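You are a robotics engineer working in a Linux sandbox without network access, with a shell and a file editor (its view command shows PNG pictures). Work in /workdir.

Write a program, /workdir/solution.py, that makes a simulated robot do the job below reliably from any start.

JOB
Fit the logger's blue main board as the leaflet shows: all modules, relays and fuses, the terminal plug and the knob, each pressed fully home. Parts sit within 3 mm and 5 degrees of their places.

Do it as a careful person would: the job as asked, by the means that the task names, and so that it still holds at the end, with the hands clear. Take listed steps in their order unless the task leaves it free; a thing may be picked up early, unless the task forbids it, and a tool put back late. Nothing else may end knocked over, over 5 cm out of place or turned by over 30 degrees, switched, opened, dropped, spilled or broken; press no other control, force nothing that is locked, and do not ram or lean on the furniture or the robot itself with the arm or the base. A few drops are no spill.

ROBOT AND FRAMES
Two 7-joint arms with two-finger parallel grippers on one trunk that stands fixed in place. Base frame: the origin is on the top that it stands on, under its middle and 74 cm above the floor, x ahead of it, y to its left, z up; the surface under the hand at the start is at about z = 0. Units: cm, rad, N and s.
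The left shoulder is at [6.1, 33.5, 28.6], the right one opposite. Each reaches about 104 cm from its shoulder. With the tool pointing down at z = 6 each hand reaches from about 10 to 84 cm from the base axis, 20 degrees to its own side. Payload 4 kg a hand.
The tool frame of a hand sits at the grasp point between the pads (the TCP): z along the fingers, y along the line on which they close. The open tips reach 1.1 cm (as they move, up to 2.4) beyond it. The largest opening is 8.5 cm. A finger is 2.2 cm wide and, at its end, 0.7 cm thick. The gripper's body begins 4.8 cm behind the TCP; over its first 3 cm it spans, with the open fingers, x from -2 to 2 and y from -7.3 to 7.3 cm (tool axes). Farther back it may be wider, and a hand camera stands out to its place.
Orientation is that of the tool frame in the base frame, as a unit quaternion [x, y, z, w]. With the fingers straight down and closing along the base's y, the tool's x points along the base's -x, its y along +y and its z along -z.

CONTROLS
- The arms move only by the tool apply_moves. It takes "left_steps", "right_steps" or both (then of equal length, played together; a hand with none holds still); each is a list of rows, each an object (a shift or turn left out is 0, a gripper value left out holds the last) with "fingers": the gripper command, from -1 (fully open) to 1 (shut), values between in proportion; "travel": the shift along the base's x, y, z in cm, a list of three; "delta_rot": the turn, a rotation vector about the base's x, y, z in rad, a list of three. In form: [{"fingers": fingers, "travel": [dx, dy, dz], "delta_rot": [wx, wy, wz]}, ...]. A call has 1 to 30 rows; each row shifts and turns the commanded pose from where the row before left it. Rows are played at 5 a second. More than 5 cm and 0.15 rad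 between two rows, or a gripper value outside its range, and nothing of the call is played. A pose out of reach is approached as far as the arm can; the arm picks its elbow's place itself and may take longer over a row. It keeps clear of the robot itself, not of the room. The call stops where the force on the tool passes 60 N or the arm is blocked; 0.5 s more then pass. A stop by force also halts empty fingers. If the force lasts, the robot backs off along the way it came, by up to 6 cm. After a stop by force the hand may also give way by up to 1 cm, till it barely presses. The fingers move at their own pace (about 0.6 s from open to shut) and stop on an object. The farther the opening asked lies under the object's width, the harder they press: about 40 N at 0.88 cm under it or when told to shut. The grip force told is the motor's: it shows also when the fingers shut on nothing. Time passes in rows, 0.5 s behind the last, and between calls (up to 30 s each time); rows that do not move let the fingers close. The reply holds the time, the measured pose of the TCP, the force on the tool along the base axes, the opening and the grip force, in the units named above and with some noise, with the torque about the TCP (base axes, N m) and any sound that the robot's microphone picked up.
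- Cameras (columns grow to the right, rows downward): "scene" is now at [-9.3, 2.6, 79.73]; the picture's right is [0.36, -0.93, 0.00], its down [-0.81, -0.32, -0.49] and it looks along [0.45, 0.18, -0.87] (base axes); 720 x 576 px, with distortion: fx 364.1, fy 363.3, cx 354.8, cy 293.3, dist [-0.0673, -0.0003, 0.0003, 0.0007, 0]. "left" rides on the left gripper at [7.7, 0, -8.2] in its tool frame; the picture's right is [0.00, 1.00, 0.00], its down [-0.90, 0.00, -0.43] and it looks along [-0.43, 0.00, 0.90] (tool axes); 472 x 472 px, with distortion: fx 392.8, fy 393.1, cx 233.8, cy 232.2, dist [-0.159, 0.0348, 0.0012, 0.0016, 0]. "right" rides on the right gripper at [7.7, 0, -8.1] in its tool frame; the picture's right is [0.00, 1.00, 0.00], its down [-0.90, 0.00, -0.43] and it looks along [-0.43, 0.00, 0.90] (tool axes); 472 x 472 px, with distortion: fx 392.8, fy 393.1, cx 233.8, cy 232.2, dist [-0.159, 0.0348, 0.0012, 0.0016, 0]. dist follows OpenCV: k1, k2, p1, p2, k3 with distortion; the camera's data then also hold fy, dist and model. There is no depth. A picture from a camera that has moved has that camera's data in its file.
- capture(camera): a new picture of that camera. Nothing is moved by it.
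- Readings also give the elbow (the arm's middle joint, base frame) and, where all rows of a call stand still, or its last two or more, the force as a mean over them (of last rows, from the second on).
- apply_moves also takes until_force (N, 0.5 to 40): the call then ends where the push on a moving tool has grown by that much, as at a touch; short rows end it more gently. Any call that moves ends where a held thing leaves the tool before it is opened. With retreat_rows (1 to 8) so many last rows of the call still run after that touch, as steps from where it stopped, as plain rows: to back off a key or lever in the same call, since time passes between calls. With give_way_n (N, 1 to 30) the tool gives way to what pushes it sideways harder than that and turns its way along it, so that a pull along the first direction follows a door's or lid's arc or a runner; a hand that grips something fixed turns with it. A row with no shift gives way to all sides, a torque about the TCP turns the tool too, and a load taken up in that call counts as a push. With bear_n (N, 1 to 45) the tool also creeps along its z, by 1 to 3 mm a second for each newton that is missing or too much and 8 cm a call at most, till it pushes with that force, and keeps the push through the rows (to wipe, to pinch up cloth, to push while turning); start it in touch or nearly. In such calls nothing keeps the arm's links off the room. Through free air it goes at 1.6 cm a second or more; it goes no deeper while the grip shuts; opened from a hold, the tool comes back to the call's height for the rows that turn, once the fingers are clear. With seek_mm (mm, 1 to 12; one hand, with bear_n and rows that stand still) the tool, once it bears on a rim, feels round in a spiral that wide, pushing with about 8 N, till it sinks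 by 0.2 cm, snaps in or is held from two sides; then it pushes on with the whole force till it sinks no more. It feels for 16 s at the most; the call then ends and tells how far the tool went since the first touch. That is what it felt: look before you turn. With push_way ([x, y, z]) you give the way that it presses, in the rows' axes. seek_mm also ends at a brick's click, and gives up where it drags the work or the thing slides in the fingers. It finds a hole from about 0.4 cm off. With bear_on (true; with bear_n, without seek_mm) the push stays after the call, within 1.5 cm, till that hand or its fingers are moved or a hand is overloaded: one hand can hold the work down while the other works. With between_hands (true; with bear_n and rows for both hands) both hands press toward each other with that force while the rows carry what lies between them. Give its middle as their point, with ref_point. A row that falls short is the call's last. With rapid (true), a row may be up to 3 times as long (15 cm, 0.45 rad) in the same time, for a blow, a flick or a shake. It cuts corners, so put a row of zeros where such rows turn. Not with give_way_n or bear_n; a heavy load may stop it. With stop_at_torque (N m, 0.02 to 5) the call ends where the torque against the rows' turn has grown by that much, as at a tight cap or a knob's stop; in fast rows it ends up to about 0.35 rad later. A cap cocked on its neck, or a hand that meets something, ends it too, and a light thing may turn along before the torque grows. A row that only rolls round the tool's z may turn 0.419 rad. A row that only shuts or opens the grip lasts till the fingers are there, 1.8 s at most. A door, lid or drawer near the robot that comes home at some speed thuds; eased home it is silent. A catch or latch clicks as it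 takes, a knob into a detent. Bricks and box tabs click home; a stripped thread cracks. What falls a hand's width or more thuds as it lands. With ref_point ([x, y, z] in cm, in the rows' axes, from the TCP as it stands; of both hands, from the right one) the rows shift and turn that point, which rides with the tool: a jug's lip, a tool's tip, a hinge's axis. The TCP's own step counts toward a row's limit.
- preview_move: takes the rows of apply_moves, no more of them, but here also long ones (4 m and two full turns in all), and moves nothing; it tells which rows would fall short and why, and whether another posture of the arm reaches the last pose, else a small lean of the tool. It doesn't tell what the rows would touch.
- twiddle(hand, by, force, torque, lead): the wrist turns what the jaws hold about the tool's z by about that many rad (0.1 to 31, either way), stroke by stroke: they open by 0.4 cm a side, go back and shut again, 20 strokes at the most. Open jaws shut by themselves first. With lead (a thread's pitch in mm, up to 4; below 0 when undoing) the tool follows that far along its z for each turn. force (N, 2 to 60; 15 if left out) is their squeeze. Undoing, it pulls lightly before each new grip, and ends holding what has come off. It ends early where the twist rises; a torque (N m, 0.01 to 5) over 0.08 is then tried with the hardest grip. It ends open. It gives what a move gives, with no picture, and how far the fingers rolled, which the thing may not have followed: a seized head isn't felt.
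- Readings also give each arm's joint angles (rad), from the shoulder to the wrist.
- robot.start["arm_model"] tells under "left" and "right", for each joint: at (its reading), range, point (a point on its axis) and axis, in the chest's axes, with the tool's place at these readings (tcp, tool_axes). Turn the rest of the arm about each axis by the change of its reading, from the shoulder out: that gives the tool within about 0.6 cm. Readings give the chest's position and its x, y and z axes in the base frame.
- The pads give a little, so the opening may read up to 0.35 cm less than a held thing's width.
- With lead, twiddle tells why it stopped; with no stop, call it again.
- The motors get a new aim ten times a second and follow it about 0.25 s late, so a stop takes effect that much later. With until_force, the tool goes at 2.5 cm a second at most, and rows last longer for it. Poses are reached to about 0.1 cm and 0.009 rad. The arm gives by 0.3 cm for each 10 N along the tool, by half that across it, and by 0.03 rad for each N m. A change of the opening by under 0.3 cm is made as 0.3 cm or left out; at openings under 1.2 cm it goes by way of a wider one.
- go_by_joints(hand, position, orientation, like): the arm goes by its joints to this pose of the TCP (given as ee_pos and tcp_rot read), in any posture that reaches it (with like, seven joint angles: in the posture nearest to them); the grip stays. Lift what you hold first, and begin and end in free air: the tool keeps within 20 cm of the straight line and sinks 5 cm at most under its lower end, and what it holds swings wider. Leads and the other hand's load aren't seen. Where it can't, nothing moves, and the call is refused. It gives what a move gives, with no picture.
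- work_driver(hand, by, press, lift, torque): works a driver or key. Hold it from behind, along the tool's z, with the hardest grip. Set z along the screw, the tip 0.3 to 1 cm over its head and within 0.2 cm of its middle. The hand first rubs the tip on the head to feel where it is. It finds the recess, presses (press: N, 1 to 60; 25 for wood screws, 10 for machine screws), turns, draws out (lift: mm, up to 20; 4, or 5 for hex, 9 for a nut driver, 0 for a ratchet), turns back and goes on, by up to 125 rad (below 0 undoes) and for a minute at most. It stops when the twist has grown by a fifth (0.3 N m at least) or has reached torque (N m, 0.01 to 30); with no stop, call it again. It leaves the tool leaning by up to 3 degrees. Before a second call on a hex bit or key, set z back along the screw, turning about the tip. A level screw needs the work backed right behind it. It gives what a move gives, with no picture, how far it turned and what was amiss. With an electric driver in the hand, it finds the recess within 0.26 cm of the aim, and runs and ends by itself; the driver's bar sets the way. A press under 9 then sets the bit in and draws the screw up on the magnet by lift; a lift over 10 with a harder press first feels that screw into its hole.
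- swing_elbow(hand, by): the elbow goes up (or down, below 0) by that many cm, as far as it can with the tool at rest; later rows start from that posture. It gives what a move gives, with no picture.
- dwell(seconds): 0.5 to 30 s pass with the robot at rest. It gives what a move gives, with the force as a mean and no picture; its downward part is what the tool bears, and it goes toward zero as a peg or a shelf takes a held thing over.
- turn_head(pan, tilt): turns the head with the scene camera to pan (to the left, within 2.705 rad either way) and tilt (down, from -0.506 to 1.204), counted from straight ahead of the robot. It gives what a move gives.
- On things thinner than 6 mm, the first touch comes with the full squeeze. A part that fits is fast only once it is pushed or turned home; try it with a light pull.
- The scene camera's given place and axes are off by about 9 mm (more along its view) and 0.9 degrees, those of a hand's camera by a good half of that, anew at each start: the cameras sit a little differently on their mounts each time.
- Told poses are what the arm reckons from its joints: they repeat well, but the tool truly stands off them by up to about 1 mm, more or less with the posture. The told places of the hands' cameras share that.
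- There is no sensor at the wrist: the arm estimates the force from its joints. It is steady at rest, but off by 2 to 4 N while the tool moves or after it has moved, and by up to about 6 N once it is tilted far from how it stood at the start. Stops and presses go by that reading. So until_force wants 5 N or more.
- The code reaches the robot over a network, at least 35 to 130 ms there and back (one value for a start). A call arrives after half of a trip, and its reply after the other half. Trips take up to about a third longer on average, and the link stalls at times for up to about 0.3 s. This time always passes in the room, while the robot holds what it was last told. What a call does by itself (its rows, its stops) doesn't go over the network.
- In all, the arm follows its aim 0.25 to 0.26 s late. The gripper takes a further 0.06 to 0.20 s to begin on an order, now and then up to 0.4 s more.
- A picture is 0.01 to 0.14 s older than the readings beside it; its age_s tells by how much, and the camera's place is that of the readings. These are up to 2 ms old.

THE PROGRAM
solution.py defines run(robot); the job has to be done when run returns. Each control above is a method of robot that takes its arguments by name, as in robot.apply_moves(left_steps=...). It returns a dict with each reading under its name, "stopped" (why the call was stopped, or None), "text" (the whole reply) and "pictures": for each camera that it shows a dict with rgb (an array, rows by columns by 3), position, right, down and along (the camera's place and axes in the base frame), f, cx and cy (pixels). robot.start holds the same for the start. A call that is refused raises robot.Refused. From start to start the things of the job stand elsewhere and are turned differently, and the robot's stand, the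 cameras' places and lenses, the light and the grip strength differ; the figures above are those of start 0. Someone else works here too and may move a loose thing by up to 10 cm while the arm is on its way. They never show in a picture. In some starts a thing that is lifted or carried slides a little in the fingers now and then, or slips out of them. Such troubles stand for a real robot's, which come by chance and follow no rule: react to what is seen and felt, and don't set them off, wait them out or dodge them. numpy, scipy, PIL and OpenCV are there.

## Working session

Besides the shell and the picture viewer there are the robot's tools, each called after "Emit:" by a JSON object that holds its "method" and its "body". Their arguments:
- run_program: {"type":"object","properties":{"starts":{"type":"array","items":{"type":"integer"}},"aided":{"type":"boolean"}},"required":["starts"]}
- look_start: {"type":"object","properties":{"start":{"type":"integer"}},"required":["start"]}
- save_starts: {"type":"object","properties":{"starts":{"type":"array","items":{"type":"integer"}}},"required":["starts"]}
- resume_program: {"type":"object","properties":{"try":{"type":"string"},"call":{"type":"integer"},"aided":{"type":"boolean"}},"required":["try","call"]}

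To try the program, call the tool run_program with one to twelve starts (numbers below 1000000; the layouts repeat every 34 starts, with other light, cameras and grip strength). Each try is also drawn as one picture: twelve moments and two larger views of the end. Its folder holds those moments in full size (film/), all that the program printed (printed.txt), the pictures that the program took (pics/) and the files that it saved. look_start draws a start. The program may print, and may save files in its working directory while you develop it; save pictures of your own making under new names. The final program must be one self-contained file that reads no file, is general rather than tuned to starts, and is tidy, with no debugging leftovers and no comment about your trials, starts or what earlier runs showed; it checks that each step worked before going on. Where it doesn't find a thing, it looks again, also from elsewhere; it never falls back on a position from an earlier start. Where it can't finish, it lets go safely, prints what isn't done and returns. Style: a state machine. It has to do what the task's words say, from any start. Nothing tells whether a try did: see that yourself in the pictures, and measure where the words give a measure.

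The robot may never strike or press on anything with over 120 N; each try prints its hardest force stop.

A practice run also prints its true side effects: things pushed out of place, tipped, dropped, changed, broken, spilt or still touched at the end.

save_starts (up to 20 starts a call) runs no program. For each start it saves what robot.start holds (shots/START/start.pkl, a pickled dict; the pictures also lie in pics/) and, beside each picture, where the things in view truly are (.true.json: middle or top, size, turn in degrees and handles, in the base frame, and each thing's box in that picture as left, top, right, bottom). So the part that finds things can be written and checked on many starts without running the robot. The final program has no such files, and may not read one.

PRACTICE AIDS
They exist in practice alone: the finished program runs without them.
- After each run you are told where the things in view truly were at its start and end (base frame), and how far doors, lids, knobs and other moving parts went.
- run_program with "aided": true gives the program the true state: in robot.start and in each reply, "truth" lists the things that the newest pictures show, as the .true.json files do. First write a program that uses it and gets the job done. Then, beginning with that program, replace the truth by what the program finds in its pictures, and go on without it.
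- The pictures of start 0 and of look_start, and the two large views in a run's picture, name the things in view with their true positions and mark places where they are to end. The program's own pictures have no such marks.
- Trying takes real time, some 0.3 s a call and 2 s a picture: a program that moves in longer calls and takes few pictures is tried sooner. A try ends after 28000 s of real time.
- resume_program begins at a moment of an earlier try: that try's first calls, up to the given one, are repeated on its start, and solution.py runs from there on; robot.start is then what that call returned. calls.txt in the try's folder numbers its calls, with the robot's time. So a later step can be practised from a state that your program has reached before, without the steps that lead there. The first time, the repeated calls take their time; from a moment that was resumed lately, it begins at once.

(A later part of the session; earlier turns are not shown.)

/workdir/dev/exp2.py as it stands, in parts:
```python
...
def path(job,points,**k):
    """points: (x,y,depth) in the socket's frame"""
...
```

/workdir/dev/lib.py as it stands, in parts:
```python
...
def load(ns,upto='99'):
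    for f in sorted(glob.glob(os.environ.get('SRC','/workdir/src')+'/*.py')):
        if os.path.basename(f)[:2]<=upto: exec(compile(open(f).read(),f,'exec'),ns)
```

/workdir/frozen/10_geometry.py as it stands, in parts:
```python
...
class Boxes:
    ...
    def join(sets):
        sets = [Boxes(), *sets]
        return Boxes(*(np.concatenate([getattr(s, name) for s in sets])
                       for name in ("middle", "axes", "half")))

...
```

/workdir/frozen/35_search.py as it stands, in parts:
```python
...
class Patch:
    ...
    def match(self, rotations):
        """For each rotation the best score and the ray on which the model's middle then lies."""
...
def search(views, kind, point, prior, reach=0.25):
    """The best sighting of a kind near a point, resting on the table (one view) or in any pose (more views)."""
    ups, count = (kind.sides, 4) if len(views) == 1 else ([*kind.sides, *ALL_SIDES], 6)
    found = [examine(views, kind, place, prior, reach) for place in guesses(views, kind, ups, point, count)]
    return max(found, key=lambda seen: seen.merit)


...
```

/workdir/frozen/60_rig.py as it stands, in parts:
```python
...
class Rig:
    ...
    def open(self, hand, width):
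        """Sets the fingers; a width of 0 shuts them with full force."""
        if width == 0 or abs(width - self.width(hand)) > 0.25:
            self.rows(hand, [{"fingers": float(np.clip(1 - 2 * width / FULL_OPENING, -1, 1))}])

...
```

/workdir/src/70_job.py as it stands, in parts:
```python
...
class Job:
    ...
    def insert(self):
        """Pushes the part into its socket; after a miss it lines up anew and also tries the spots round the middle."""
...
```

View /workdir/start0/pics/000_scene.png

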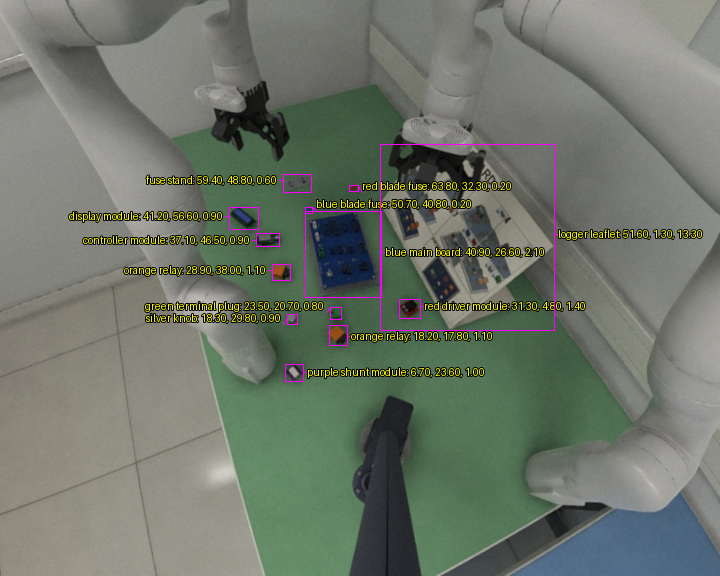

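```bash
cd /workdir && cat > dev/tilts.py <<'E'
"""tilts.py RUNS: per fitted step, the last plan, the last measures before the snap and the true end tilt"""
import sys,glob,pickle,re,numpy as np
sys.path.insert(0,'dev')
POS=[(-6.2,3.8),(-6.6,-1.4),(1.4,3.8),(.8,-1.4),(7.2,4.2),(7.2,-.2),(-8.6,-5.4),(-4.6,-5.4),(.8,-5.3),(7.6,-4.4)]
rows=[]
for n in sys.argv[2:]:
  for d in sorted(glob.glob('/workdir/runs/%03d_*'%int(n))):
    f=open(d+'/log.pkl','rb');last={}
    while True:
        try: name,kw,o=pickle.load(f)
        except Exception: break
        if name=='capture' and isinstance(o,dict) and o.get('truth'):
            b=[t for t in o['truth'] if 'main board' in t['name']]
            if not b: continue
            b=b[0];a=np.radians(b['yaw']);R=np.array([[np.cos(a),-np.sin(a),0],[np.sin(a),np.cos(a),0],[0,0,1]])
            for t in o['truth']:
                p=(np.array(t['centre'])-b['centre'])@R
                for s,xy in enumerate(POS):
                    if t is not b and np.hypot(*(p[:2]-xy))<.5 and p[2]<2.4: last[s]=(t['tilt'],p[0]-xy[0],p[1]-xy[1])
    L=open(d+'/log.txt').read().split('\n');step=None;info={}
    for l in L:
        m=re.match(r'\[(\w+)\] step (\d+)',l)
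        if m: step=int(m[2]);st=m[1];I=info.setdefault(step,dict(ev=[]))
        if step is None: continue
        if l.startswith('   plan '): I['plan']=' '.join(l.split()[1:4]);I['ev']=[]
        if st in('line_up','insert'):
            if l.startswith('   watched') or l.startswith('   held'):
                t=re.search(r't(\d+)/(\d+)$',l)
                if t and l.startswith('   watched'): I['ev'].append('t%s/%s'%(t[1],t[2]))
            if 'heard snap' in l: I['ev'].append('SNAP')
            m=re.search(r'rel \[(.*?)\] F \[(.*?)\] w \S+ (\w+)',l)
            if m and st=='insert': v=list(map(float,m[1].split()));I['ev'].append('%s(z%.2f r%.1f,%.1f)'%(m[3],v[2],v[3],v[4]))
        if l.startswith('[press'): I['ev'].append('PRESS')
    for s in eval(sys.argv[1]):
        if s in last: rows.append((s,last[s][0],d[-11:],'d%.2f,%.2f'%last[s][1:],info[s].get('plan'),' '.join(info[s]['ev'])))
for r in sorted(rows): print(*r)
E
OMP_NUM_THREADS=1 python3 dev/tilts.py "(3,4,5,8)" 30 31 32 34 | cut -c1-190
```

```text
3 0 030_start15 d0.00,0.00 right w2.20 20l>20l t1/0 t1/1 SNAP 20N(z0.00 r0.2,-0.0)
3 0 030_start16 d-0.02,-0.01 right w2.20 0>0 t0/1 t1/1 SNAP 20N(z-0.03 r-0.2,-0.1)
3 0 031_start20 d-0.05,-0.03 left w2.20 0>0 t1/2 t1/2 20N(z0.68 r-0.0,0.2) SNAP seek(z-0.02 r0.1,-0.1) 20N(z-0.02 r0.1,-0.1)
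3 0 031_start21 d-0.05,-0.03 right w2.20 10l>10l t0/1 t1/1 SNAP 20N(z-0.05 r0.0,0.1)
3 0 032_start25 d0.02,0.07 left w2.20 10h>10h t0/1 t1/1 SNAP 20N(z-0.04 r0.0,0.2) 20N(z-0.04 r-0.1,0.2)
3 0 034_start26 d-0.02,0.02 right w2.20 0>0 t0/0 t0/1 20N(z0.76 r0.3,-0.3) SNAP seek(z0.04 r-0.3,-0.6) 20N(z-0.00 r-0.1,-0.5)
3 0 034_start28 d-0.07,-0.04 left w2.20 0>0 t0/1 t0/1 20N(z0.68 r0.3,0.1) SNAP seek(z-0.00 r0.0,-0.1) 20N(z-0.05 r0.2,-0.1)
3 1 030_start17 d0.02,0.07 right w2.20 5l>5l t2/1 t1/1 SNAP 20N(z-0.02 r0.2,-0.1)
3 1 032_start22 d0.05,-0.05 left w2.20 5l>5l t2/2 t1/3 SNAP 20N(z-0.02 r0.3,0.1) 20N(z-0.02 r0.3,0.1)
3 1 032_start23 d0.03,-0.03 right w2.20 0>0 t1/1 t0/1 20N(z0.64 r-0.1,-0.2) SNAP seek(z-0.06 r-0.4,0.6) 20N(z-0.07 r-0.1,0.2)
3 1 032_start24 d-0.03,0.04 right w2.20 10l>10l t0/1 t1/1 20N(z0.64 r0.1,-0.1) SNAP seek(z0.02 r0.1,0.1) 20N(z-0.04 r0.2,0.1)
3 1 034_start27 d0.00,0.04 left w2.20 0>0 t0/0 t0/1 SNAP 20N(z-0.00 r0.3,0.0)
3 3 031_start18 d0.02,0.11 right w2.20 0>0 t0/0 t0/4 SNAP 20N(z0.04 r0.4,0.2)
3 3 031_start19 d0.03,0.01 right w2.20 0>0 t0/2 t2/1 SNAP 20N(z0.02 r-0.3,-0.1)
3 3 034_start29 d0.05,-0.03 right w2.20 0>0 t0/3 t2/1 SNAP 20N(z0.05 r0.4,0.1)
4 0 030_start16 d-0.03,-0.02 right w2.16 15l>15l t0/1 t1/0 SNAP 20N(z-0.01 r0.1,0.2)
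4 0 030_start17 d0.06,0.05 right w2.78 60h>30l t0/1 t1/0 SNAP 20N(z-0.00 r-0.3,0.3)
4 0 031_start19 d-0.08,0.07 right w2.16 0>0 t0/0 t1/0 SNAP 20N(z0.02 r-0.0,-0.1)
4 0 031_start20 d-0.05,-0.05 right w2.78 50h>40l t2/1 t0/0 SNAP 20N(z0.00 r-0.5,0.2)
4 0 031_start21 d-0.05,-0.05 right w2.78 10l>10l t0/0 t1/0 SNAP 20N(z0.01 r-0.2,0.1)
4 0 032_start22 d0.06,-0.06 right w2.78 60h>30l t0/0 t0/0 SNAP 20N(z0.04 r-0.0,0.2) 20N(z0.05 r-0.4,0.4)
4 0 032_start24 d-0.01,-0.02 right w2.78 45l>45h t0/0 t0/0 SNAP 20N(z0.05 r-0.4,-0.3) 20N(z0.05 r-0.1,-0.3)
4 0 034_start26 d0.04,-0.04 right w2.78 55h>35l t0/0 t0/0 20N(z0.62 r-0.2,-0.2) SNAP seek(z0.04 r-0.3,-0.2) 20N(z-0.04 r-0.6,0.3)
4 0 034_start28 d0.07,-0.05 right w2.78 30l>60h t1/0 t1/0 SNAP 20N(z-0.02 r-0.2,-0.2)
4 0 034_start29 d0.05,-0.05 right w2.16 5l>5l t1/1 t1/0 SNAP 20N(z-0.01 r0.1,-0.0)
4 1 031_start18 d0.03,-0.07 right w2.78 60h>30l t0/2 t1/0 SNAP 20N(z-0.02 r-0.2,0.2)
4 1 032_start23 d0.01,0.05 left w2.78 45h>45l t0/1 t1/0 SNAP 20N(z-0.01 r-0.6,-0.1) 20N(z-0.02 r-0.2,0.2)
4 1 032_start25 d-0.04,0.04 right w2.16 0>0 t0/0 t0/1 SNAP 20N(z-0.06 r0.1,-0.1) 20N(z-0.06 r0.2,-0.1)
4 2 030_start15 d0.00,0.10 right w2.78 55h>35l t0/1 t2/0 SNAP 20N(z-0.01 r-0.1,0.1)
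4 3 034_start27 d0.08,0.01 right w2.16 5l>5l t0/0 t0/3 20N(z0.72 r-0.1,-0.3) SNAP seek(z0.08 r0.2,1.0) 20N(z0.07 r0.1,0.2)
5 0 031_start18 d0.00,0.03 left w2.78 0>0 t0/1 t0/0 20N(z0.68 r0.2,-0.1) SNAP seek(z0.05 r0.2,-0.3) 20N(z-0.01 r0.1,0.1)
5 0 034_start27 d0.00,-0.01 right w2.78 0>0 t0/1 t1/0 SNAP 20N(z-0.01 r-0.1,0.1)
5 0 034_start28 d-0.05,-0.08 right w2.78 45h>45l t3/4 t0/1 SNAP 20N(z0.00 r-0.1,-0.3)
5 1 030_start15 d0.00,0.00 left w2.78 0>0 t0/0 t1/1 SNAP 20N(z0.08 r-0.1,0.0)
5 1 030_start16 d-0.00,0.07 right w2.78 55h>35l t0/0 t1/0 20N(z0.64 r-0.1,0.4) seek(z0.01 r-1.0,-0.2) SNAP 20N(z-0.11 r-0.1,0.1)
5 1 030_start17 d0.04,0.03 right w2.78 15l>15l t0/1 t1/0 SNAP 20N(z-0.01 r-0.3,0.0)
5 1 031_start19 d0.00,0.13 right w2.78 0>0 t0/1 t1/0 SNAP 20N(z-0.04 r-0.4,0.2)
5 1 032_start22 d0.03,0.02 right w2.78 65h>25l t0/1 t1/0 SNAP 20N(z0.02 r-0.2,0.2) 20N(z0.02 r-0.2,0.1)
5 1 034_start26 d-0.02,-0.03 right w2.78 0>0 t1/2 t1/0 SNAP 20N(z0.01 r0.2,0.1)
5 2 031_start20 d-0.10,-0.05 right w2.78 50h>40l t0/1 t0/2 SNAP 20N(z0.05 r-0.1,0.2)
5 2 032_start23 d0.01,0.08 left w2.78 55h>35l t2/2 t1/2 SNAP 20N(z0.05 r0.0,0.1) 20N(z0.06 r-0.2,-0.1)
5 2 034_start29 d-0.00,0.05 right w2.78 60h>30l t0/0 t1/2 SNAP 20N(z-0.03 r-0.3,0.0)
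5 3 032_start24 d0.02,-0.02 right w2.16 5l>5l t0/1 t1/2 SNAP 20N(z0.07 r0.1,-0.3) 20N(z0.09 r0.0,0.1)
5 3 032_start25 d0.03,0.13 right w2.78 55h>35l t0/3 t3/0 20N(z0.68 r0.1,0.1) SNAP seek(z-0.08 r-0.4,0.0) 20N(z-0.10 r-0.4,-0.0)
5 4 031_start21 d-0.00,0.05 right w2.78 60h>30l t1/0 t0/4 20N(z0.80 r-0.2,-0.0) seek(z0.10 r-1.0,-0.6) 20N(z0.07 r-0.5,-0.4) t4/1 SNAP 28N(z0.04 r0.2,0.1)
8 0 030_start16 d0.11,-0.02 left w1.47 0>0 t0/1 t1/0 SNAP 20N(z0.05 r0.1,-0.3)
8 0 031_start19 d0.03,0.07 right w2.39 60h>30l t2/1 t0/0 20N(z0.61 r-0.6,0.0) SNAP seek(z-0.07 r-1.0,-0.4) 20N(z-0.11 r-0.7,0.5)
8 0 031_start21 d-0.09,-0.03 right w2.39 60h>30l t0/0 t0/1 SNAP 20N(z-0.04 r-0.4,0.1)
8 0 032_start23 d-0.01,0.01 right w2.39 5l>5l 20N(z0.56 r-0.2,-0.0) SNAP seek(z-0.07 r0.3,0.5) 20N(z-0.13 r-0.0,0.4)
8 0 032_start25 d0.06,0.06 left w2.39 60h>30l t0/1 t1/1 20N(z0.66 r-0.3,0.1) SNAP seek(z-0.05 r-0.7,-0.1) 20N(z-0.07 r-0.8,-0.3)
8 0 034_start27 d0.03,-0.04 right w1.47 5l>5l t0/1 t1/0 20N(z0.65 r0.3,-0.1) seek(z0.32 r0.4,0.1) SNAP 20N(z-0.08 r0.1,0.0)
8 0 034_start28 d-0.13,-0.06 left w1.47 0>0 t0/1 t1/0 SNAP 20N(z-0.01 r0.1,-0.1)
8 1 030_start15 d0.00,-0.00 right w2.39 60h>30l t0/1 t1/0 SNAP 20N(z-0.06 r-0.4,-0.0)
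8 1 030_start17 d0.06,0.06 right w2.39 60h>30l t0/1 t1/1 SNAP 20N(z-0.07 r-0.4,-0.1)
8 1 031_start18 d-0.01,0.01 right w2.39 60h>30l t0/0 t1/1 SNAP 20N(z-0.09 r-0.6,-0.0)
8 1 031_start20 d-0.09,-0.03 left w1.47 0>0 t0/7 t7/8 SNAP 20N(z-0.08 r0.1,0.1)
8 1 032_start22 d0.02,-0.05 left w2.39 60h>30l t1/1 t1/1 SNAP 20N(z-0.08 r-0.4,-0.1) 20N(z-0.08 r-0.4,-0.1)
8 1 034_start29 d0.01,-0.03 right w2.39 60h>30l t1/1 t2/1 SNAP 20N(z-0.04 r-0.3,0.1)
8 2 032_start24 d-0.02,0.03 right w2.39 60h>30l t0/2 t1/0 SNAP 20N(z-0.08 r-0.3,0.0) 20N(z-0.07 r-0.3,0.2)
8 2 034_start26 d-0.06,-0.06 right w2.39 45l>45h t1/3 t3/1 20N(z0.66 r0.5,0.0) SNAP seek(z-0.05 r0.5,-0.2) 20N(z-0.06 r0.7,-0.3)
```

```bash
cd /workdir && cat src/30_vision.py src/35_search.py
```

```text
# ---------------------------------------------------------------------------- pictures and edge fitting

class Picture:
    """A picture with its camera; blind (boxes) and limbs (balls) hide what lies behind them."""

    def __init__(self, data, mount=np.eye(4), gain=None, blind=Boxes(), limbs=()):
        axes = Rotation.from_matrix(np.array([data["right"], data["down"], data["along"]]).T).as_matrix()
        self.told = pose(axes, data["position"])
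        self.pose = self.told @ mount
        self.focal = np.array([data["f"], data.get("fy", data["f"])])
        self.centre = np.array([data["cx"], data["cy"]])
        self.lens = np.array(data.get("dist", np.zeros(5)), float)
        self.blind, self.limbs = blind, limbs
        rgb = np.asarray(data["rgb"], np.float32)
        self.size = np.array(rgb.shape[1::-1])
        self.gain = self.balance(rgb, gain)
        self.rgb = rgb * self.gain
        self.smooth = cv2.GaussianBlur(self.rgb, (0, 0), 0.6)

    @staticmethod
    def balance(rgb, before):
        """Gains that give the mat its standard colour."""
        small = cv2.resize(rgb, None, fx=0.25, fy=0.25, interpolation=cv2.INTER_AREA).reshape(-1, 3) + 1
        green_red, green_blue = small[:, 1] / small[:, 0], small[:, 1] / small[:, 2]
        mat = (green_red > 1.15) & (green_red < 2.0) & (green_blue > 1.1) & (green_blue < 2.0) & (small[:, 1] > 35)
        if before is not None and mat.mean() < 0.12:
            return before
        return PALETTE[0] / np.median(small[mat] if mat.any() else small, axis=0)

    def behind(self, *boxes):
        """The same picture with more of it hidden."""
        other = copy.copy(self)
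        other.blind = Boxes.join([self.blind, *boxes])
        return other

    @property
    def eye(self):
        return self.pose[:3, 3]

    def project(self, points):
        local = (points - self.eye) @ self.pose[:3, :3]
        x, y = np.moveaxis(local[..., :2] / np.maximum(local[..., 2:], 0.5), -1, 0).clip(-1.5, 1.5)
        k1, k2, p1, p2, k3 = self.lens
        r = x * x + y * y
        radial = 1 + r * (k1 + r * (k2 + r * k3))
        bent = np.stack([x * radial + 2 * p1 * x * y + p2 * (r + 2 * x * x),
                         y * radial + 2 * p2 * x * y + p1 * (r + 2 * y * y)], -1)
        return np.where(local[..., 2:] > 0.5, bent * self.focal + self.centre, -1e3)

    def rays(self, pixels):
        bent = ((np.reshape(pixels, (-1, 1, 2)) - self.centre) / self.focal).astype(np.float64)
        if not len(bent):
            return np.empty((0, 3))
        flat = cv2.undistortPointsIter(bent, np.eye(3), self.lens, None, None, (cv2.TERM_CRITERIA_COUNT, 12, 0))
        return np.c_[flat[:, 0], np.ones(len(flat))] @ self.pose[:3, :3].T

    def on_plane(self, pixels, height=0.0):
        rays = self.rays(pixels)
        return self.eye + rays * ((height - self.eye[2]) / np.minimum(rays[:, 2:], -1e-3))

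    def inside(self, pixels, border=0):
        return ((pixels >= border) & (pixels <= self.size - 1 - border)).all(-1)

    def scale(self, point):
        """Pixels per cm at a point."""
        return self.focal[0] / np.linalg.norm(point - self.eye)

    def shows(self, points, border=4):
        points = np.reshape(points, (-1, 3))
        hidden = self.blind.entry(self.eye, points - self.eye).min(1, initial=np.inf) < 1
        return self.inside(self.project(points), border) & ~hidden

    def sample(self, pixels, image=None):
        """Values at a two-dimensional array of pixel places."""
        return cv2.remap(self.smooth if image is None else image, pixels.astype(np.float32), None,
                         cv2.INTER_CUBIC, borderMode=cv2.BORDER_REPLICATE)


def shaded(paints, normals):
    """The colours of faces under light from above; paint -1 stands for the mat, first lit and then in shade."""
    colours = PALETTE[paints] * (0.5 + 0.5 * normals[:, 2:].clip(-0.3, 1))
    return np.array([np.where(paints[:, None] < 0, PALETTE[0] * light, colours) for light in (1.0, 0.55)])


@dataclass
class Edges:
    """Edge points of a model, and how far across each the picture shows its edge."""
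    points: np.ndarray
    slope: np.ndarray
    offset: np.ndarray
    weight: np.ndarray
    index: np.ndarray


def measure_edges(picture, model, place, reach, backdrop="mat"):
    """Looks for the model's visible edges within reach (pixels) of where its place puts them."""
    points, body = carry(place, model.points), model.boxes.grown(-0.003).moved(place)
    index = np.nonzero(picture.shows(points, reach + 3))[0]
    index = index[body.entry(picture.eye, points[index] - picture.eye).min(1) > 1]
    points = points[index]
    pixels = picture.project(points)
    jacobian = (picture.project(points[:, None] + 0.01 * np.eye(3)) - pixels[:, None]) / 0.01
    along = np.einsum("ni,nij->nj", model.ways[index] @ place[:3, :3].T, jacobian)
    keep = np.linalg.norm(along, axis=1) > 0.3 * picture.scale(carry(place, model.middle))
    along = unit(along)
    across = along[:, ::-1] * (1, -1)

    (paint_a, normal_a), (paint_b, normal_b) = (model.hits(place, picture.eye, picture.rays(pixels + side * across))
                                                for side in (-1.0, 1.0))
    expected = shaded(paint_b, normal_b) - shaded(paint_a, normal_a)
    outline = (paint_a < 0) != (paint_b < 0)
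    contrast = np.linalg.norm(expected[0], axis=1) > 30
    keep &= contrast | outline | ((paint_a >= 0) & ((normal_a * normal_b).sum(1) < 0.6))
    if not keep.any():
        return Edges(np.empty((0, 3)), np.empty((0, 3)), np.empty(0), np.empty(0), index[keep])
    known = (contrast & ~(outline & (backdrop is None)))[keep]
    pixels = pixels + model.shifts[index, None] * across
    pixels, along, across, expected = pixels[keep], along[keep], across[keep], unit(expected[:, keep])

    steps = np.arange(-reach - 1, reach + 1.01, 0.5)
    line = pixels[:, None] + steps[:, None] * across[:, None]
    profile = sum(picture.sample(line + shift * along[:, None]) for shift in (-1.0, 0.0, 1.0)) / 3
    change = profile[:, 2:] - profile[:, :-2]
    size = np.linalg.norm(change, axis=2)
    agreement = np.einsum("nsc,knc->kns", change, expected).max(0) / np.maximum(size, 1e-3)
    liking = np.where(known[:, None], np.clip(0.45 + agreement, 0.05, 1), 0.8)
    merit = np.minimum(size, 12 + 0.15 * size) * liking * np.exp(-(steps[1:-1] / reach) ** 2)
    peaks = (size[:, 1:-1] >= size[:, :-2]) & (size[:, 1:-1] > size[:, 2:])
    best = np.where(peaks, merit[:, 1:-1], 0).argmax(1) + 1
    rows = np.arange(len(best))
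    before, top, after = (size[rows, best + k] for k in (-1, 0, 1))
    offset = steps[best + 1] + 0.25 * (after - before) / np.maximum(2 * top - before - after, 1e-3)
    weight = peaks[rows, best - 1] * np.clip((top - 2.5) / 8, 0, 1) * liking[rows, best]
    weight *= np.where(contrast[keep] | outline[keep], 1, 0.4)
    slope = np.einsum("nij,nj->ni", jacobian[keep], across)
    return Edges(points[keep], slope, np.where(weight > 0, offset, 0), weight, index[keep])


@dataclass
class Fit:
    """A fitted pose; support is the share of the looked-for edge points that lie on an edge."""
    place: np.ndarray
    information: np.ndarray
    support: float
    count: int

    def surplus(self, support):
        """How many more points lie on an edge than would at that support."""
        return self.count * (1 - support / max(self.support, 0.01))


def looseness(frame, shifts, turns):
    """The information matrix of a pose known to within these shifts and turns along a frame's axes."""
    axes = np.kron(np.eye(2), frame[:3, :3])
    return axes @ np.diag(np.r_[shifts, turns] ** -2.0) @ axes.T


def fit_pose(pictures, model, place, prior, reaches=(5, 3, 2, 2), backdrop="mat", first_model=None):
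    """Moves a model onto its edges in the pictures, of which the first may have its own; prior holds it back."""
    anchor, models = place, [first_model or model] + [model] * (len(pictures) - 1)
    for reach in reaches:
        middle = carry(place, model.middle)
        found = [measure_edges(*view, place, reach, backdrop) for view in zip(pictures, models)]
        points, slope, offset, weight = (np.concatenate([getattr(edges, name) for edges in found])
                                         for name in ("points", "slope", "offset", "weight"))
        rows = np.c_[slope, np.cross(points - middle, slope)]
        strayed, step = difference(place, anchor, middle), np.zeros(6)
        for width in reach * np.array([1.0, 0.6, 0.35, 0.25, 0.25]):
            trust = weight / (1 + ((offset - rows @ step) / width) ** 2) ** 2
            information = rows.T @ (rows * trust[:, None])
            step = np.linalg.solve(information + prior, rows.T @ (offset * trust) - prior @ strayed)
        place = nudge(step, middle) @ place
    on_edge = (np.abs(offset - rows @ step) < 0.8) & (weight > 0.1)
    return Fit(place, information, on_edge.sum() / max(len(on_edge), 1), int(on_edge.sum()))


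def calibrate(pictures, fits, board, board_prior):
    """The mount of a camera and the pose of the board that agree best with its fits in the pictures."""
    mount, anchor = np.eye(4), board
    mount_prior = looseness(np.eye(4), (0.8, 0.8, 1.5), (0.015, 0.015, 0.015))
    arm_noise = np.diag(np.r_[0.05, 0.05, 0.05, 0.002, 0.002, 0.002] ** 2)
    middle = carry(board, BOARD.middle)
    for _ in range(3):
        normal = np.block([[mount_prior, np.zeros((6, 6))], [np.zeros((6, 6)), board_prior]])
        pull = normal @ np.r_[difference(np.eye(4), mount), difference(anchor, board, middle)]
        for picture, fit in zip(pictures, fits):
            camera = picture.told @ mount
            rows = np.c_[np.kron(np.eye(2), camera[:3, :3]), -np.eye(6)]
            rows[:3, 3:6] = np.cross(camera[:3, :3].T, middle - camera[:3, 3]).T
            weight = np.linalg.inv(np.linalg.inv(fit.information + np.eye(6)) + arm_noise)
            normal += rows.T @ weight @ rows
            pull += rows.T @ weight @ difference(board, camera @ inverse(picture.pose) @ fit.place, middle)
        step = np.linalg.solve(normal, pull)
        mount, board = mount @ nudge(step[:6]), nudge(step[6:], middle) @ board
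    return mount, board
# ---------------------------------------------------------------------------- finding things by colour and shape

CODE_LOW, CODE_STEP, CODE_SHAPE = np.array([-1.7, -1.9, 2.0]), np.array([0.045, 0.045, 0.125]), (84, 80, 32)
TELLING = 3.0
BOX_RIM = np.array([p for p in itertools.product((-1, -0.5, 0, 0.5, 1), repeat=3) if np.sum(np.abs(p) == 1) >= 2])


def colour_codes(rgb):
    """Cells of a table over two hues and the brightness."""
    red, green, blue = np.moveaxis(np.maximum(rgb, 0) + 8, -1, 0)
    place = np.log(np.stack([red / green, blue / green, (red + green + blue) / 3], -1))
    cells = np.rint((place - CODE_LOW) / CODE_STEP).astype(int)
    return np.ravel_multi_index(tuple(np.moveaxis(cells, -1, 0)), CODE_SHAPE, mode="clip")


@lru_cache(None)
def misfit_table(paint):
    """How badly each colour suits a paint that may lie in shade, catch light from the mat or shine."""
    if PAINTS[paint] == "mat":
        looks = [(0.5, 1.5, [0], [0], 0.0), (0.25, 2.0, [0, 6], [0, 0.5], 0.7), (0.04, 0.25, [0], [0, 0.5, 1], 2.0)]
    else:
        brightest = 2.3 if PAINTS[paint] == "steel" else 1.35
        looks = [(0.3, brightest, [0, 5, 10], [0, 0.5], 0.0), (0.1, 2.3, [0, 10, 20, 35], [0, 0.5, 1], 1.5)]
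    if PAINTS[paint] in GLOSSY_PAINTS:
        looks.append((0.7, 1.35, [40, 50, 60, 75, 90, 110, 140], [0], 2.0))
    mirrored = PALETTE[PAINTS.index("board")] if PAINTS[paint] == "mirror" else PALETTE[paint]
    colours = np.unique(np.linspace(PALETTE[paint], mirrored, 20), axis=0)
    table = np.full(CODE_SHAPE, 6.0, np.float32)
    for darkest, brightest, hazes, tints, rarity in looks:
        free = np.ones(CODE_SHAPE, bool)
        shades = np.geomspace(darkest, brightest, 60)[:, None, None] * colours
        for haze, tint in itertools.product(hazes, tints):
            free.flat[colour_codes(shades * (1 - tint * np.array([0.16, 0, 0.18])) + haze)] = False
        table = np.minimum(table, 0.5 * distance_transform_edt(free, 0.5) ** 2 + rarity)
    return table.astype(np.float32).ravel()


def paint_boxes(image, picture, boxes, values):
    """Draws boxes in their order."""
    rims = boxes.middle[:, None] + (BOX_RIM * boxes.half[:, None]) @ boxes.axes.transpose(0, 2, 1)
    for pixels, value in zip(picture.project(rims), np.broadcast_to(values, len(boxes))):
        pixels = pixels[pixels[:, 0] > -999]
        if len(pixels) > 2:
            cv2.fillConvexPoly(image, cv2.convexHull(np.rint(pixels * 8).astype(np.int32)), int(value), shift=3)


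def paint_balls(image, picture, balls, value):
    for ball in balls:
        way = ball[:3] - picture.eye
        if np.linalg.norm(way) > 1.05 * ball[3] and unit(way) @ picture.pose[:3, 2] > 0.2:
            ring = np.array([level(angle) for angle in np.arange(12) * np.pi / 6]) @ lifting(unit(way))
            pixels = picture.project(ball[:3] + ring * ball[3] * 1.1)
            cv2.fillConvexPoly(image, cv2.convexHull(np.rint(pixels[pixels[:, 0] > -999]).astype(np.int32)), value)


def lookup(picture, image, points):
    """An image's values where points show in the picture, and 0 for points outside it."""
    pixels = np.rint(picture.project(points)).astype(int)
    column, row = np.moveaxis(np.clip(pixels, 0, picture.size - 1), -1, 0)
    return image[row, column] * picture.inside(pixels)


def widened(mask, pixels):
    return cv2.dilate(mask.astype(np.uint8), np.ones((2 * int(pixels) + 1,) * 2, np.uint8)) > 0


class Evidence:
    """Pixel by pixel, how much better a paint explains a picture than the mat and the known things do."""

    def __init__(self, picture, seen, known=()):
        self.picture, self.seen, self.codes, self.maps = picture, seen, colour_codes(picture.smooth), {}
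        labels = np.zeros(seen.shape, np.uint8)
        if known:
            boxes = Boxes.join(thing.kind.model.boxes.moved(thing.place) for thing in known)
            paints = np.concatenate([thing.kind.model.paints for thing in known])
            order = np.argsort(boxes.corners()[:, :, 2].max(1), kind="stable")
            paint_boxes(labels, picture, boxes[order], paints[order])
        self.backdrop = np.full(seen.shape, 6.0, np.float32)
        for paint in np.unique(labels):
            there = widened(labels == paint, 2 + 0.15 * picture.scale(picture.on_plane(picture.centre)[0]))
            self.backdrop[there] = np.minimum(self.backdrop[there], misfit_table(paint)[self.codes[there]])
        self.strange = np.clip(self.backdrop - 2.5, 0, TELLING) * seen

    def of(self, paint):
        if paint not in self.maps:
            self.maps[paint] = np.clip(self.backdrop - misfit_table(paint)[self.codes], -TELLING, TELLING) * self.seen
        return self.maps[paint]

    def of_any(self, paints):
        return np.max([self.of(paint) for paint in paints], axis=0).clip(0)

    def seeds(self, kind, height, count, least=0.5):
        """Where the colours of a kind gather: points at a height."""
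        picture = self.picture
        blur = 0.3 * kind.model.radius * picture.scale(picture.on_plane(picture.centre, height)[0])
        heat = cv2.GaussianBlur(self.of_any(kind.telling), (0, 0), max(blur, 1.0))
        for _ in range(count):
            _, top, _, pixel = cv2.minMaxLoc(heat)
            if top < least:
                return
            cv2.circle(heat, pixel, int(3.5 * blur) + 2, 0, -1)
            yield picture.on_plane(np.array(pixel, float), height)[0]

    def judge(self, kind, place):
        """The evidence that a thing at this place explains (cm2), and how well it fills its outline and no more."""
        model, picture = kind.model, self.picture
        middle = carry(place, model.middle)
        scale = picture.scale(middle)
        reach = 1.3 * (model.radius + 0.7) * scale
        step = max(1, int(reach / 45))
        steps = np.arange(-reach, reach, step)
        pixels = np.rint(picture.project(middle) + np.stack(np.meshgrid(steps, steps), -1)).astype(int)
        paints = model.hits(place, picture.eye, picture.rays(pixels))[0].reshape(pixels.shape[:2])
        at = tuple(np.moveaxis(np.clip(pixels, 0, picture.size - 1)[..., ::-1], -1, 0))
        inside, seen = paints >= 0, picture.inside(pixels) & self.seen[at]
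        if not (inside & seen).any():
            return Verdict(0.0, -1.0, 0.0)
        gain = sum(self.of(paint)[at][seen & (paints == paint)].sum() for paint in model.palette)
        ring = widened(inside, 0.6 * scale / step + 2) & ~widened(inside, 0.15 * scale / step + 1)
        spill = np.where(seen, self.strange[at], 0.5)[ring].mean()
        return Verdict(gain * (step / scale) ** 2, (gain / (inside & seen).sum() - 2 * spill) / TELLING,
                       seen[inside].mean())


@dataclass
class Verdict:
    gain: float
    quality: float
    in_view: float


class Patch:
    """The evidence round a point on a coarse grid, against which a model is tried in many rotations."""

    def __init__(self, evidence, model, point, cells, slack):
        self.picture, self.model, self.point = evidence.picture, model, point
        self.step = max(1.0, model.radius * self.picture.scale(point) / cells)
        self.centre, self.paints = self.picture.project(point), model.palette
        self.rays = self.picture.rays(self.grid(int(1.25 * cells)))
        self.shifts = self.grid(slack).reshape(-1, 2)
        area, side = self.grid(int(1.25 * cells) + slack).astype(np.float32), 2 * int(1.25 * cells) + 1
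        maps = np.stack([cv2.remap(cv2.blur(evidence.of(paint), (int(self.step / 2) * 2 + 1,) * 2), area, None,
                                   cv2.INTER_LINEAR) for paint in self.paints], -1)
        self.windows = sliding_window_view(maps, (side, side), (0, 1)).reshape(len(self.shifts), -1)

    def grid(self, count):
        steps = np.arange(-count, count + 1) * self.step
        return self.centre + np.stack(np.meshgrid(steps, steps), -1)

    def match(self, rotations):
        """For each rotation the best score and the ray on which the model's middle then lies."""
        places = [self.model.placed(rotation, self.point) for rotation in rotations]
        stencils = [(self.model.hits(place, self.picture.eye, self.rays)[0] == self.paints[:, None]).ravel()
                    for place in places]
        scores = np.array(stencils, np.float32) @ self.windows.T * (self.step / self.picture.scale(self.point)) ** 2
        return scores.max(1), unit(self.picture.rays(self.shifts[scores.argmax(1)]))


def crossing(eyes, rays):
    """The point nearest to several lines of sight."""
    across = np.eye(3) - rays[:, :, None] * rays[:, None]
    return np.linalg.solve(across.sum(0), np.einsum("nij,nj->i", across, eyes))


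def guesses(views, kind, ups, point, count):
    """Likely poses near a point: lying on the table if there is one view, anywhere if there are more."""
    model, eyes = kind.model, np.array([view.picture.eye for view in views])

    def best(patches, rotations):
        scores, rays = zip(*(patch.match(rotations) for patch in patches))
        scores, rays = np.sum(scores, 0), np.array(rays)
        for index in np.argsort(-scores):
            if len(views) > 1:
                yield model.placed(rotations[index], crossing(eyes, rays[:, index]))
            else:
                height, ray = carry(model.laid(rotations[index], 0, 0), model.middle)[2], rays[0, index]
                yield model.laid(rotations[index], *(eyes[0] + ray * (height - eyes[0, 2]) / ray[2])[:2])

    rotations = [turn(EZ * yaw) @ lifting(up) for up in ups for yaw in np.arange(20) * np.pi / 10]
    chosen = []
    for place in best([Patch(view, model, point, 11, 9) for view in views], rotations):
        if all(np.sum((place @ twin * other)[:3, :3]) < 2.7 for other in chosen for twin in kind.twins):
            chosen.append(place)
        if len(chosen) == count:
            break
    axes = np.eye(3) if len(views) > 1 else [EZ]
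    for place in chosen:
        for angle in (0.13, 0.08, 0.04) if len(views) > 1 else (0.11, 0.04):
            patches = [Patch(view, model, carry(place, model.middle), 18, 4) for view in views]
            place = next(best(patches, [turn(np.dot(signs, axes) * angle) @ place[:3, :3]
                                        for signs in itertools.product((0, -1, 1), repeat=len(axes))]))
        yield place


ON_TABLE = looseness(np.eye(4), (0.5, 0.5, 0.01), (0.001, 0.001, 0.2))
ANYWHERE = looseness(np.eye(4), (0.4, 0.4, 0.4), (0.2, 0.2, 0.2))
ALL_SIDES = np.array([level(2.4 * k) * np.sqrt(1 - z * z) + z * EZ for k, z in enumerate(np.linspace(-0.98, 0.98, 50))])


@dataclass
class Sighting:
    kind: Kind
    fit: Fit
    gain: float
    quality: float

    @property
    def place(self):
        return self.fit.place

    @property
    def merit(self):
        return self.gain * (0.5 + self.fit.support) + 0.05 * self.fit.surplus(0.4)

    @property
    def score(self):
        """How well colours and edges agree with the model, up to 1."""
        return min((self.quality + self.fit.support) / 2, self.quality + 0.25)


def examine(views, kind, place, prior, reach=0.25, backdrop="mat"):
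    """Fits a kind of thing near a place and judges the outcome."""
    pictures = [view.picture for view in views]
    widest = max(3.0, reach * pictures[0].scale(place[:3, 3]))
    fit = fit_pose(pictures, kind.model, place, prior, (widest, 0.6 * widest + 0.8, 2.5, 2), backdrop)
    verdicts = [view.judge(kind, fit.place) for view in views]
    if kind.model.solid.moved(fit.place).bottom() < -0.7 and kind is not BOARD_KIND:
        return Sighting(kind, fit, 0.0, -1.0)
    whole = max(verdict.in_view for verdict in verdicts) > 0.6
    quality = np.average([verdict.quality for verdict in verdicts], weights=[v.in_view + 1e-6 for v in verdicts])
    return Sighting(kind, fit, sum(verdict.gain for verdict in verdicts), quality if whole else -1.0)


def search(views, kind, point, prior, reach=0.25):
    """The best sighting of a kind near a point, resting on the table (one view) or in any pose (more views)."""
    ups, count = (kind.sides, 4) if len(views) == 1 else ([*kind.sides, *ALL_SIDES], 6)
    found = [examine(views, kind, place, prior, reach) for place in guesses(views, kind, ups, point, count)]
    return max(found, key=lambda seen: seen.merit)


def fit_gripped(picture, model, tool, place):
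    """Fits a part that the pads have just closed on; returns its pose and the model as this picture shows it."""
    prior = looseness(tool, (0.03, 0.1, 0.03), (0.02, 0.003, 0.02))
    prior[2, 2] += 0.02 ** -2
    fit = fit_pose([picture], model, place, prior, (7, 5, 3, 2), None)
    return fit, model.as_seen(measure_edges(picture, model, fit.place, 3, None))


def fit_held(picture, model, tool, place):
    """Follows a part between the pads: where it was, unless the picture agrees clearly better with a slide."""
    def fit(start, spread, swing, reaches):
        prior = looseness(tool, (spread, 0.1, spread), (0.01, swing, 0.01))
        return fit_pose([picture], model, start, prior, reaches, None)

    near = fit(place, 0.015, 0.003, (5, 3, 2))
    if near.support > 0.85 or len(model.points) < 40:
        return near
    middle = carry(place, model.middle)
    across = np.cross(unit(middle - picture.eye), tool[:3, 1])
    starts = [nudge(np.r_[across * shift, tool[:3, 1] * swing], middle) @ place
              for shift in np.linspace(-0.8, 0.8, 9) for swing in (-0.15, 0, 0.15)]
    rough = sorted((fit(start, 0.2, 0.05, (5, 3)) for start in starts), key=lambda found: -found.count)
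    far = max((fit(found.place, 0.2, 0.05, (3, 2, 2)) for found in rough[:4]), key=lambda found: found.count)
    return far if far.support > max(near.support + 0.15, 0.55) and far.count > near.count else near


def fit_watched(pictures, model, own_model, tool, place):
    """Fits a part between the pads in the hand's own picture, which leaves its distance open, and one from the side."""
    middle, prior = carry(place, model.middle), looseness(tool, (0.2, 0.1, 0.2), (0.01, 0.07, 0.01))
    along = unit(middle - pictures[0].eye)
    starts = [nudge(np.r_[along * shift, tool[:3, 1] * swing], middle) @ place
              for shift in (0, -0.3, 0.3, -0.6, 0.6) for swing in (0, -0.17, 0.17)]

    def merit(fit):
        return fit.surplus(0.6) - 8 * np.linalg.norm(difference(fit.place, place, middle) * (1, 1, 1, 4, 4, 4))

    return max((fit_pose(pictures, model, start, prior, (5, 3, 2, 2), None, own_model) for start in starts), key=merit)


def differing(model, places, eye, cells=48):
    """Points round a model, the area that each stands for, and the paints seen there for each of its places."""
    middle = carry(places[0], model.middle)
    steps = np.linspace(-model.radius, model.radius, cells)
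    points = middle + np.stack(np.meshgrid(steps, steps, [0]), -1).reshape(-1, 3) @ lifting(unit(eye - middle))
    return points, (steps[1] - steps[0]) ** 2, [model.hits(place, eye, points - eye)[0] for place in places]


def telling_apart(kind, place, eye):
    """How different a thing and its double look from a point."""
    _, area, (own, other) = differing(kind.model, (place, place @ kind.double), eye)
    return area * np.linalg.norm(PALETTE[own.clip(0)] - PALETTE[other.clip(0)], axis=1).clip(0, 120).sum() / 120


def preference(view, kind, place):
    """How much better a view's colours suit a place than its double, where the two differ (cm2)."""
    picture = view.picture
    points, area, paints = differing(kind.model, (place, place @ kind.double), picture.eye, 120)
    telling = (paints[0] != paints[1]) & lookup(picture, view.seen, points) & picture.shows(points)
    codes, backdrop = (lookup(picture, image, points[telling]) for image in (view.codes, view.backdrop))
    misfits = [np.array([misfit_table(paint)[code] if paint >= 0 else behind
                         for paint, code, behind in zip(shown[telling], codes, backdrop)]) for shown in paints]
    return area * np.clip(misfits[1] - misfits[0], -TELLING, TELLING).sum()


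def solder_preference(view, kind, place):
    """The same for the upright display, from the lengths of its two rows of solder dots."""
    picture, (spacing, long, short), total = view.picture, KEYS["display"], 0.0
    along = np.arange(-3.3, 3.3, 0.04)
    zones = [np.abs(along) < short / 2 - 0.1, np.abs(np.abs(along) - (long + short) / 4) < (long - short) / 4 - 0.12,
             np.abs(along) > long / 2 + 0.25]
    for side in (1, -1):
        points = carry(place, [[(x, side * spacing + y, CARD_TOP + 0.03) for x in along] for y in (0, -0.07, 0.07)])
        free = kind.model.boxes.moved(place).entry(picture.eye, points[0] - picture.eye).min(1) > 1
        if (free & picture.shows(points[0])).mean() > 0.95:
            red = picture.sample(picture.project(points))[..., 0].max(0)
            dotted, doubtful, bare = (red[zone].mean() for zone in zones)
            total += side * np.clip(doubtful - (dotted + bare) / 2, -abs(dotted - bare), abs(dotted - bare)) / 6
    return total


def lead_over_double(views, kind, place, double):
    """How much better the views suit a fitted place than its double, which is fitted too; 1 is a clear lead."""
    judge = solder_preference if kind is KINDS["display"] and place[2, 2] > 0.8 else preference
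    return sum(judge(view, kind, place) - judge(view, kind, double) for view in views) / 2
```

```bash
cd /workdir && cat dev/replay.py; cat dev/grips.py; ls dev; cat src/15_model.py
```

```text
"""replay.py RUN CALL [STATE]: runs the Job from a checkpoint on the recorded replies"""
import sys,glob;sys.path.insert(0,'/workdir/dev')
from devrun import *
import devrun
from mont import mont
def folder(n): return glob.glob('/workdir/runs/%03d_*'%int(n) if '_' not in str(n) else '/workdir/runs/%03d_start%s'%(int(n.split('_')[0]),n.split('_')[1]))[0]
def readlog(n):
    f=open(folder(n)+'/log.pkl','rb');out=[]
    while True:
        try: out.append(pickle.load(f))
        except EOFError: return out
class Diverged(BaseException): pass
class Fake:
    class Refused(Exception): pass
    def __init__(s,log,n,stop=1e9): s.log=log;s.n=n;s.start=log[0][2];s.stop=stop
    def __getattr__(s,name):
        def f(**kw):
            s.n+=1
            if s.n>=len(s.log) or s.n>s.stop or s.log[s.n][0]!=name: raise Diverged(s.n,name)
            if isinstance(s.log[s.n][2],str): raise s.Refused(s.log[s.n][2])
            return s.log[s.n][2]
        return f
def job_at(run,call,state=None,stop=1e9,log=None):
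    cks=checkpoints(folder(run));n,name,pics,b=[c for c in cks if c[0]<=call and state in(None,c[1])][-1]
    r=Rec(Fake(log or readlog(run),n-cks[0][0],stop-cks[0][0]),False);r.n=n;r.pics=pics;job=loadck(b,r);J[0]=job
    for k,v in World().__dict__.items(): job.world.__dict__.setdefault(k,v)
    return job,name
PICS=[]
after(Rig,'picture',lambda r,*a:PICS.append(r))
def play(run,call,stop=1e9,state=None,log=None):
    job,name=job_at(run,call,state,stop,log)
    if name!='survey': job.survey=getattr(job,name)
    try: job.run()
    except Diverged as e: print('diverged',e)
    return job
if os.path.exists('/workdir/viz/a.png'): os.remove('/workdir/viz/a.png')
def pic_at(job,log,call,first=0):
    """the Picture of a logged capture, and the rig set to that moment"""
    k=call-first;job.rig.reply=next(o for n,kw,o in log[k::-1] if isinstance(o,dict) and 'left_width' in o);job.rig.robot.r.n=k-1
    return job.rig.picture(log[k][1]['camera'])
def draw(pic,items=(),S=1,crop=None):
    im=cv2.resize(np.clip(pic.rgb,0,255).astype(np.uint8),None,fx=S,fy=S,interpolation=cv2.INTER_CUBIC)
    for m,P,col in items:
        pts=carry(P,m.points);v=(m.boxes.moved(P).grown(-.003).entry(pic.eye,pts-pic.eye).min(1)>1)&pic.shows(pts)
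        for p in pic.project(pts[v]): cv2.circle(im,tuple(np.round(((p+.5)*S-.5)*8).astype(int)),4,col,-1,8,3)
    if crop is not None:
        c=(pic.project(np.asarray(crop[0],float))*S).astype(int);h=int(crop[1]*pic.scale(crop[0])*S);im=np.pad(im,((h,h),(h,h),(0,0)));c=np.clip(c,0,pic.size*S);im=im[c[1]:c[1]+2*h,c[0]:c[0]+2*h]
    return im
if __name__=='__main__': play(sys.argv[1],int(sys.argv[2]),int(sys.argv[3]) if len(sys.argv)>3 else 1e9)
"""grips.py RUNS: planned overlap of the pads with flat fuses, and the outcome"""
import sys;sys.path.insert(0,'dev')
from replay import *
for n in sys.argv[1:]:
  for d in sorted(glob.glob('/workdir/runs/%03d_*'%int(n))):
    cks=checkpoints(d);L=open(d+'/log.txt').read().split('\n')
    for k,(c,name,pics,b) in enumerate(cks):
        if name!='pick': continue
        job=loadck(b,None)
        if job.step not in(6,7) or job.part.middle[2]>.4: continue
        g=job.move.grip;w=job.move.width;r=tip_reach(w)
        pts=np.array([(0,y,z) for y in np.linspace(-.2,.2,41) for z in np.linspace(.65,1.55,46)]);loc=carry(inverse(g),pts)
        cov=(np.abs(loc[:,0])<1.1)&(loc[:,2]<r)
        i=next(i for i,l in enumerate(L) if l.startswith('[pick] step %d #%d '%(job.step,c)))
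        T=job.part.place@g
        out=[l.strip()[:70] for l in L[i:i+5] if 'shut' in l or 'SETB' in l]
        print(d[-11:],c,'lean',tl(T),'w%.2f'%w,'depth %.2f long %.2f area %.2f'%(np.ptp(pts[cov,1]) if cov.any() else 0,np.ptp(pts[cov,2]) if cov.any() else 0,cov.mean()*.37),out[0].split('shut')[1] if out else '','FAIL' if len(out)>1 else '')
__pycache__
allt.pkl
around.sh
ba.pkl
ba.py
base.py
board.pkl
board2.pkl
build.py
check.py
colours.py
devrun.py
dims.py
exp1.py
exp2.py
fitboard.py
fitparts.py
gather.py
grips.py
hooks.py
kin0.py
knobs.pkl
lib.py
map.py
meas.py
mk_boardset.py
mk_heldset.py
mk_merit.py
mk_stereo.py
mont.py
ov.py
ov.txt
parts.pkl
pics.py
replay.py
res.sh
seated.py
seated2.py
shapes.py
show.sh
showlog.py
span.sh
stereo_22_1.pkl
stereo_22_31.pkl
sub.py
t_a.py
t_board.py
t_cal.py
t_grid.py
t_held.py
t_home.py
t_knob.py
t_plan.py
t_q.py
t_room.py
t_search.py
t_sides.py
t_stereo.py
t_track.py
tables.pkl
tilts.py
use_dev.sh
zero.py
# ---------------------------------------------------------------------------- box models

# Colours as they show in a picture that is balanced on the table's mat.
COLOURS = {
    "mat": (100, 140, 100), "black": (42, 43, 43), "hole": (6, 7, 7), "steel": (132, 134, 129),
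    "white": (195, 193, 178), "board": (18, 42, 86), "laminate": (26, 68, 36), "pine": (25, 52, 33),
    "screen": (62, 87, 163), "red": (178, 52, 44), "wine": (95, 24, 18), "violet": (62, 32, 78),
    "orange": (205, 104, 30), "green": (55, 130, 66), "blue": (45, 95, 180), "navy": (20, 34, 58),
    "grey": (111, 114, 108), "solder": (100, 105, 98), "mirror": (130, 188, 134),
}
PAINTS = list(COLOURS)
DULL_PAINTS = ("black", "hole", "mirror", "solder", "navy")
GLOSSY_PAINTS = ("red", "orange", "green", "blue")
PALETTE = np.array(list(COLOURS.values()), np.float32)
MIRROR, STEEL = PAINTS.index("mirror"), PAINTS.index("steel")


def block(paint, x, y, length, depth, low, high):
    return paint, Boxes([(x, y, (low + high) / 2)], [np.eye(3)], [(length / 2, depth / 2, (high - low) / 2)])


def drum(paint, x, y, diameter, low, high, count=4):
    """An upright cylinder, as the union of slats turned about its axis."""
    half_angle = np.pi / 2 / count
    radius = diameter / 2 / np.sqrt(np.sinc(1 / count))
    half = (radius * np.cos(half_angle), radius * np.sin(half_angle), (high - low) / 2)
    return paint, Boxes([(x, y, (low + high) / 2)] * count,
                        [turn(EZ * 2 * half_angle * k) for k in range(count)], [half] * count)


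class Model:
    """A rigid thing made of painted boxes, with points along its edges: at a spacing, but no more than most."""

    def __init__(self, pieces, spacing=0.12, most=100):
        self.pieces = pieces
        self.boxes = Boxes.join(boxes for _, boxes in pieces)
        self.paints = np.concatenate([[PAINTS.index(paint)] * len(boxes) for paint, boxes in pieces])
        self.palette = np.unique([*self.paints, *[STEEL] * (MIRROR in self.paints)])
        corners = self.boxes.corners().reshape(-1, 3)
        self.low, self.high = corners.min(0), corners.max(0)
        self.middle, self.radius = (self.low + self.high) / 2, np.linalg.norm(self.high - self.low) / 2
        self.hull = Boxes([self.middle], [np.eye(3)], [(self.high - self.low) / 2])
        self.solid = self.boxes[self.boxes.half.min(1) > 0.02]
        self.weight = np.average(self.boxes.middle, axis=0, weights=self.boxes.half.prod(1))
        points, ways, slats = [], [], [len(boxes) > 1 for _, boxes in pieces for _ in range(len(boxes))]
        for middle, axes, half, slat in zip(self.boxes.middle, self.boxes.axes, self.boxes.half, slats):
            for axis in np.nonzero(half * (not slat, 1, 1) > 0.09)[0]:
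                count = np.clip(int(2 * half[axis] / spacing) - 1, 1, most)
                for corner in CORNERS[CORNERS[:, axis] > 0]:
                    local = np.tile(corner, (count, 1))
                    local[:, axis] = np.linspace(-1, 1, count + 2)[1:-1]
                    points.append(middle + (local * half) @ axes.T)
                    ways += [axes[:, axis]] * count
        points = np.vstack(points)
        exposed = self.boxes.distance(points).min(1) > -0.004
        self.points, self.ways, self.shifts = points[exposed], np.array(ways)[exposed], np.zeros(exposed.sum())

    def as_seen(self, edges):
        """The model with only those edge points that a picture showed, and with how far off each one showed."""
        seen, clear = copy.copy(self), (edges.weight > 0.15) & (np.abs(edges.offset) < 2.2)
        index = edges.index[clear]
        seen.points, seen.ways, seen.shifts = self.points[index], self.ways[index], edges.offset[clear]
        return seen

    def hits(self, place, eye, rays):
        """The paint that each ray meets (-1 for none) and the normal there; a mirror that shows the sky is steel."""
        boxes, rows = self.boxes.moved(place), np.arange(len(rays))
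        entry = boxes.entry(eye, rays)
        index = entry.argmin(1)
        hit = np.isfinite(entry[rows, index])
        spots = eye + rays * np.where(hit, entry[rows, index], 0)[:, None] - boxes.middle[index]
        local = np.einsum("ni,nij->nj", spots, boxes.axes[index])
        face = (np.abs(local) - boxes.half[index]).argmax(1)
        normals = boxes.axes[index, :, face] * np.sign(local[rows, face])[:, None]
        paints = np.where(hit, self.paints[index], -1)
        skyward = rays[:, 2] > 2 * normals[:, 2] * np.einsum("ni,ni->n", rays, normals)
        return np.where((paints == MIRROR) & skyward, STEEL, paints), normals

    def placed(self, rotation, middle):
        return pose(rotation, middle - rotation @ self.middle)

    def laid(self, rotation, x, y, height=0.0):
        """The pose with its middle over a point and its lowest corner at a height."""
        place = self.placed(rotation, np.array([x, y, 0.0]))
        return raised(place, height - self.boxes.moved(place).bottom())

    def resting_sides(self):
        """The directions that can point up when the thing lies still on a table."""
        planes = ConvexHull(self.boxes.corners().reshape(-1, 3)).equations
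        normals, depths = planes[:, :3], -planes[:, 3] - planes[:, :3] @ self.weight
        slant = normals @ normals.T
        others = slant < np.cos(0.02)
        steady = ~(others & (depths[:, None] * (slant + 0.07 * np.sqrt(np.abs(1 - slant ** 2))) > depths)).any(1)
        return -normals[steady][np.argsort(depths[steady])]
```

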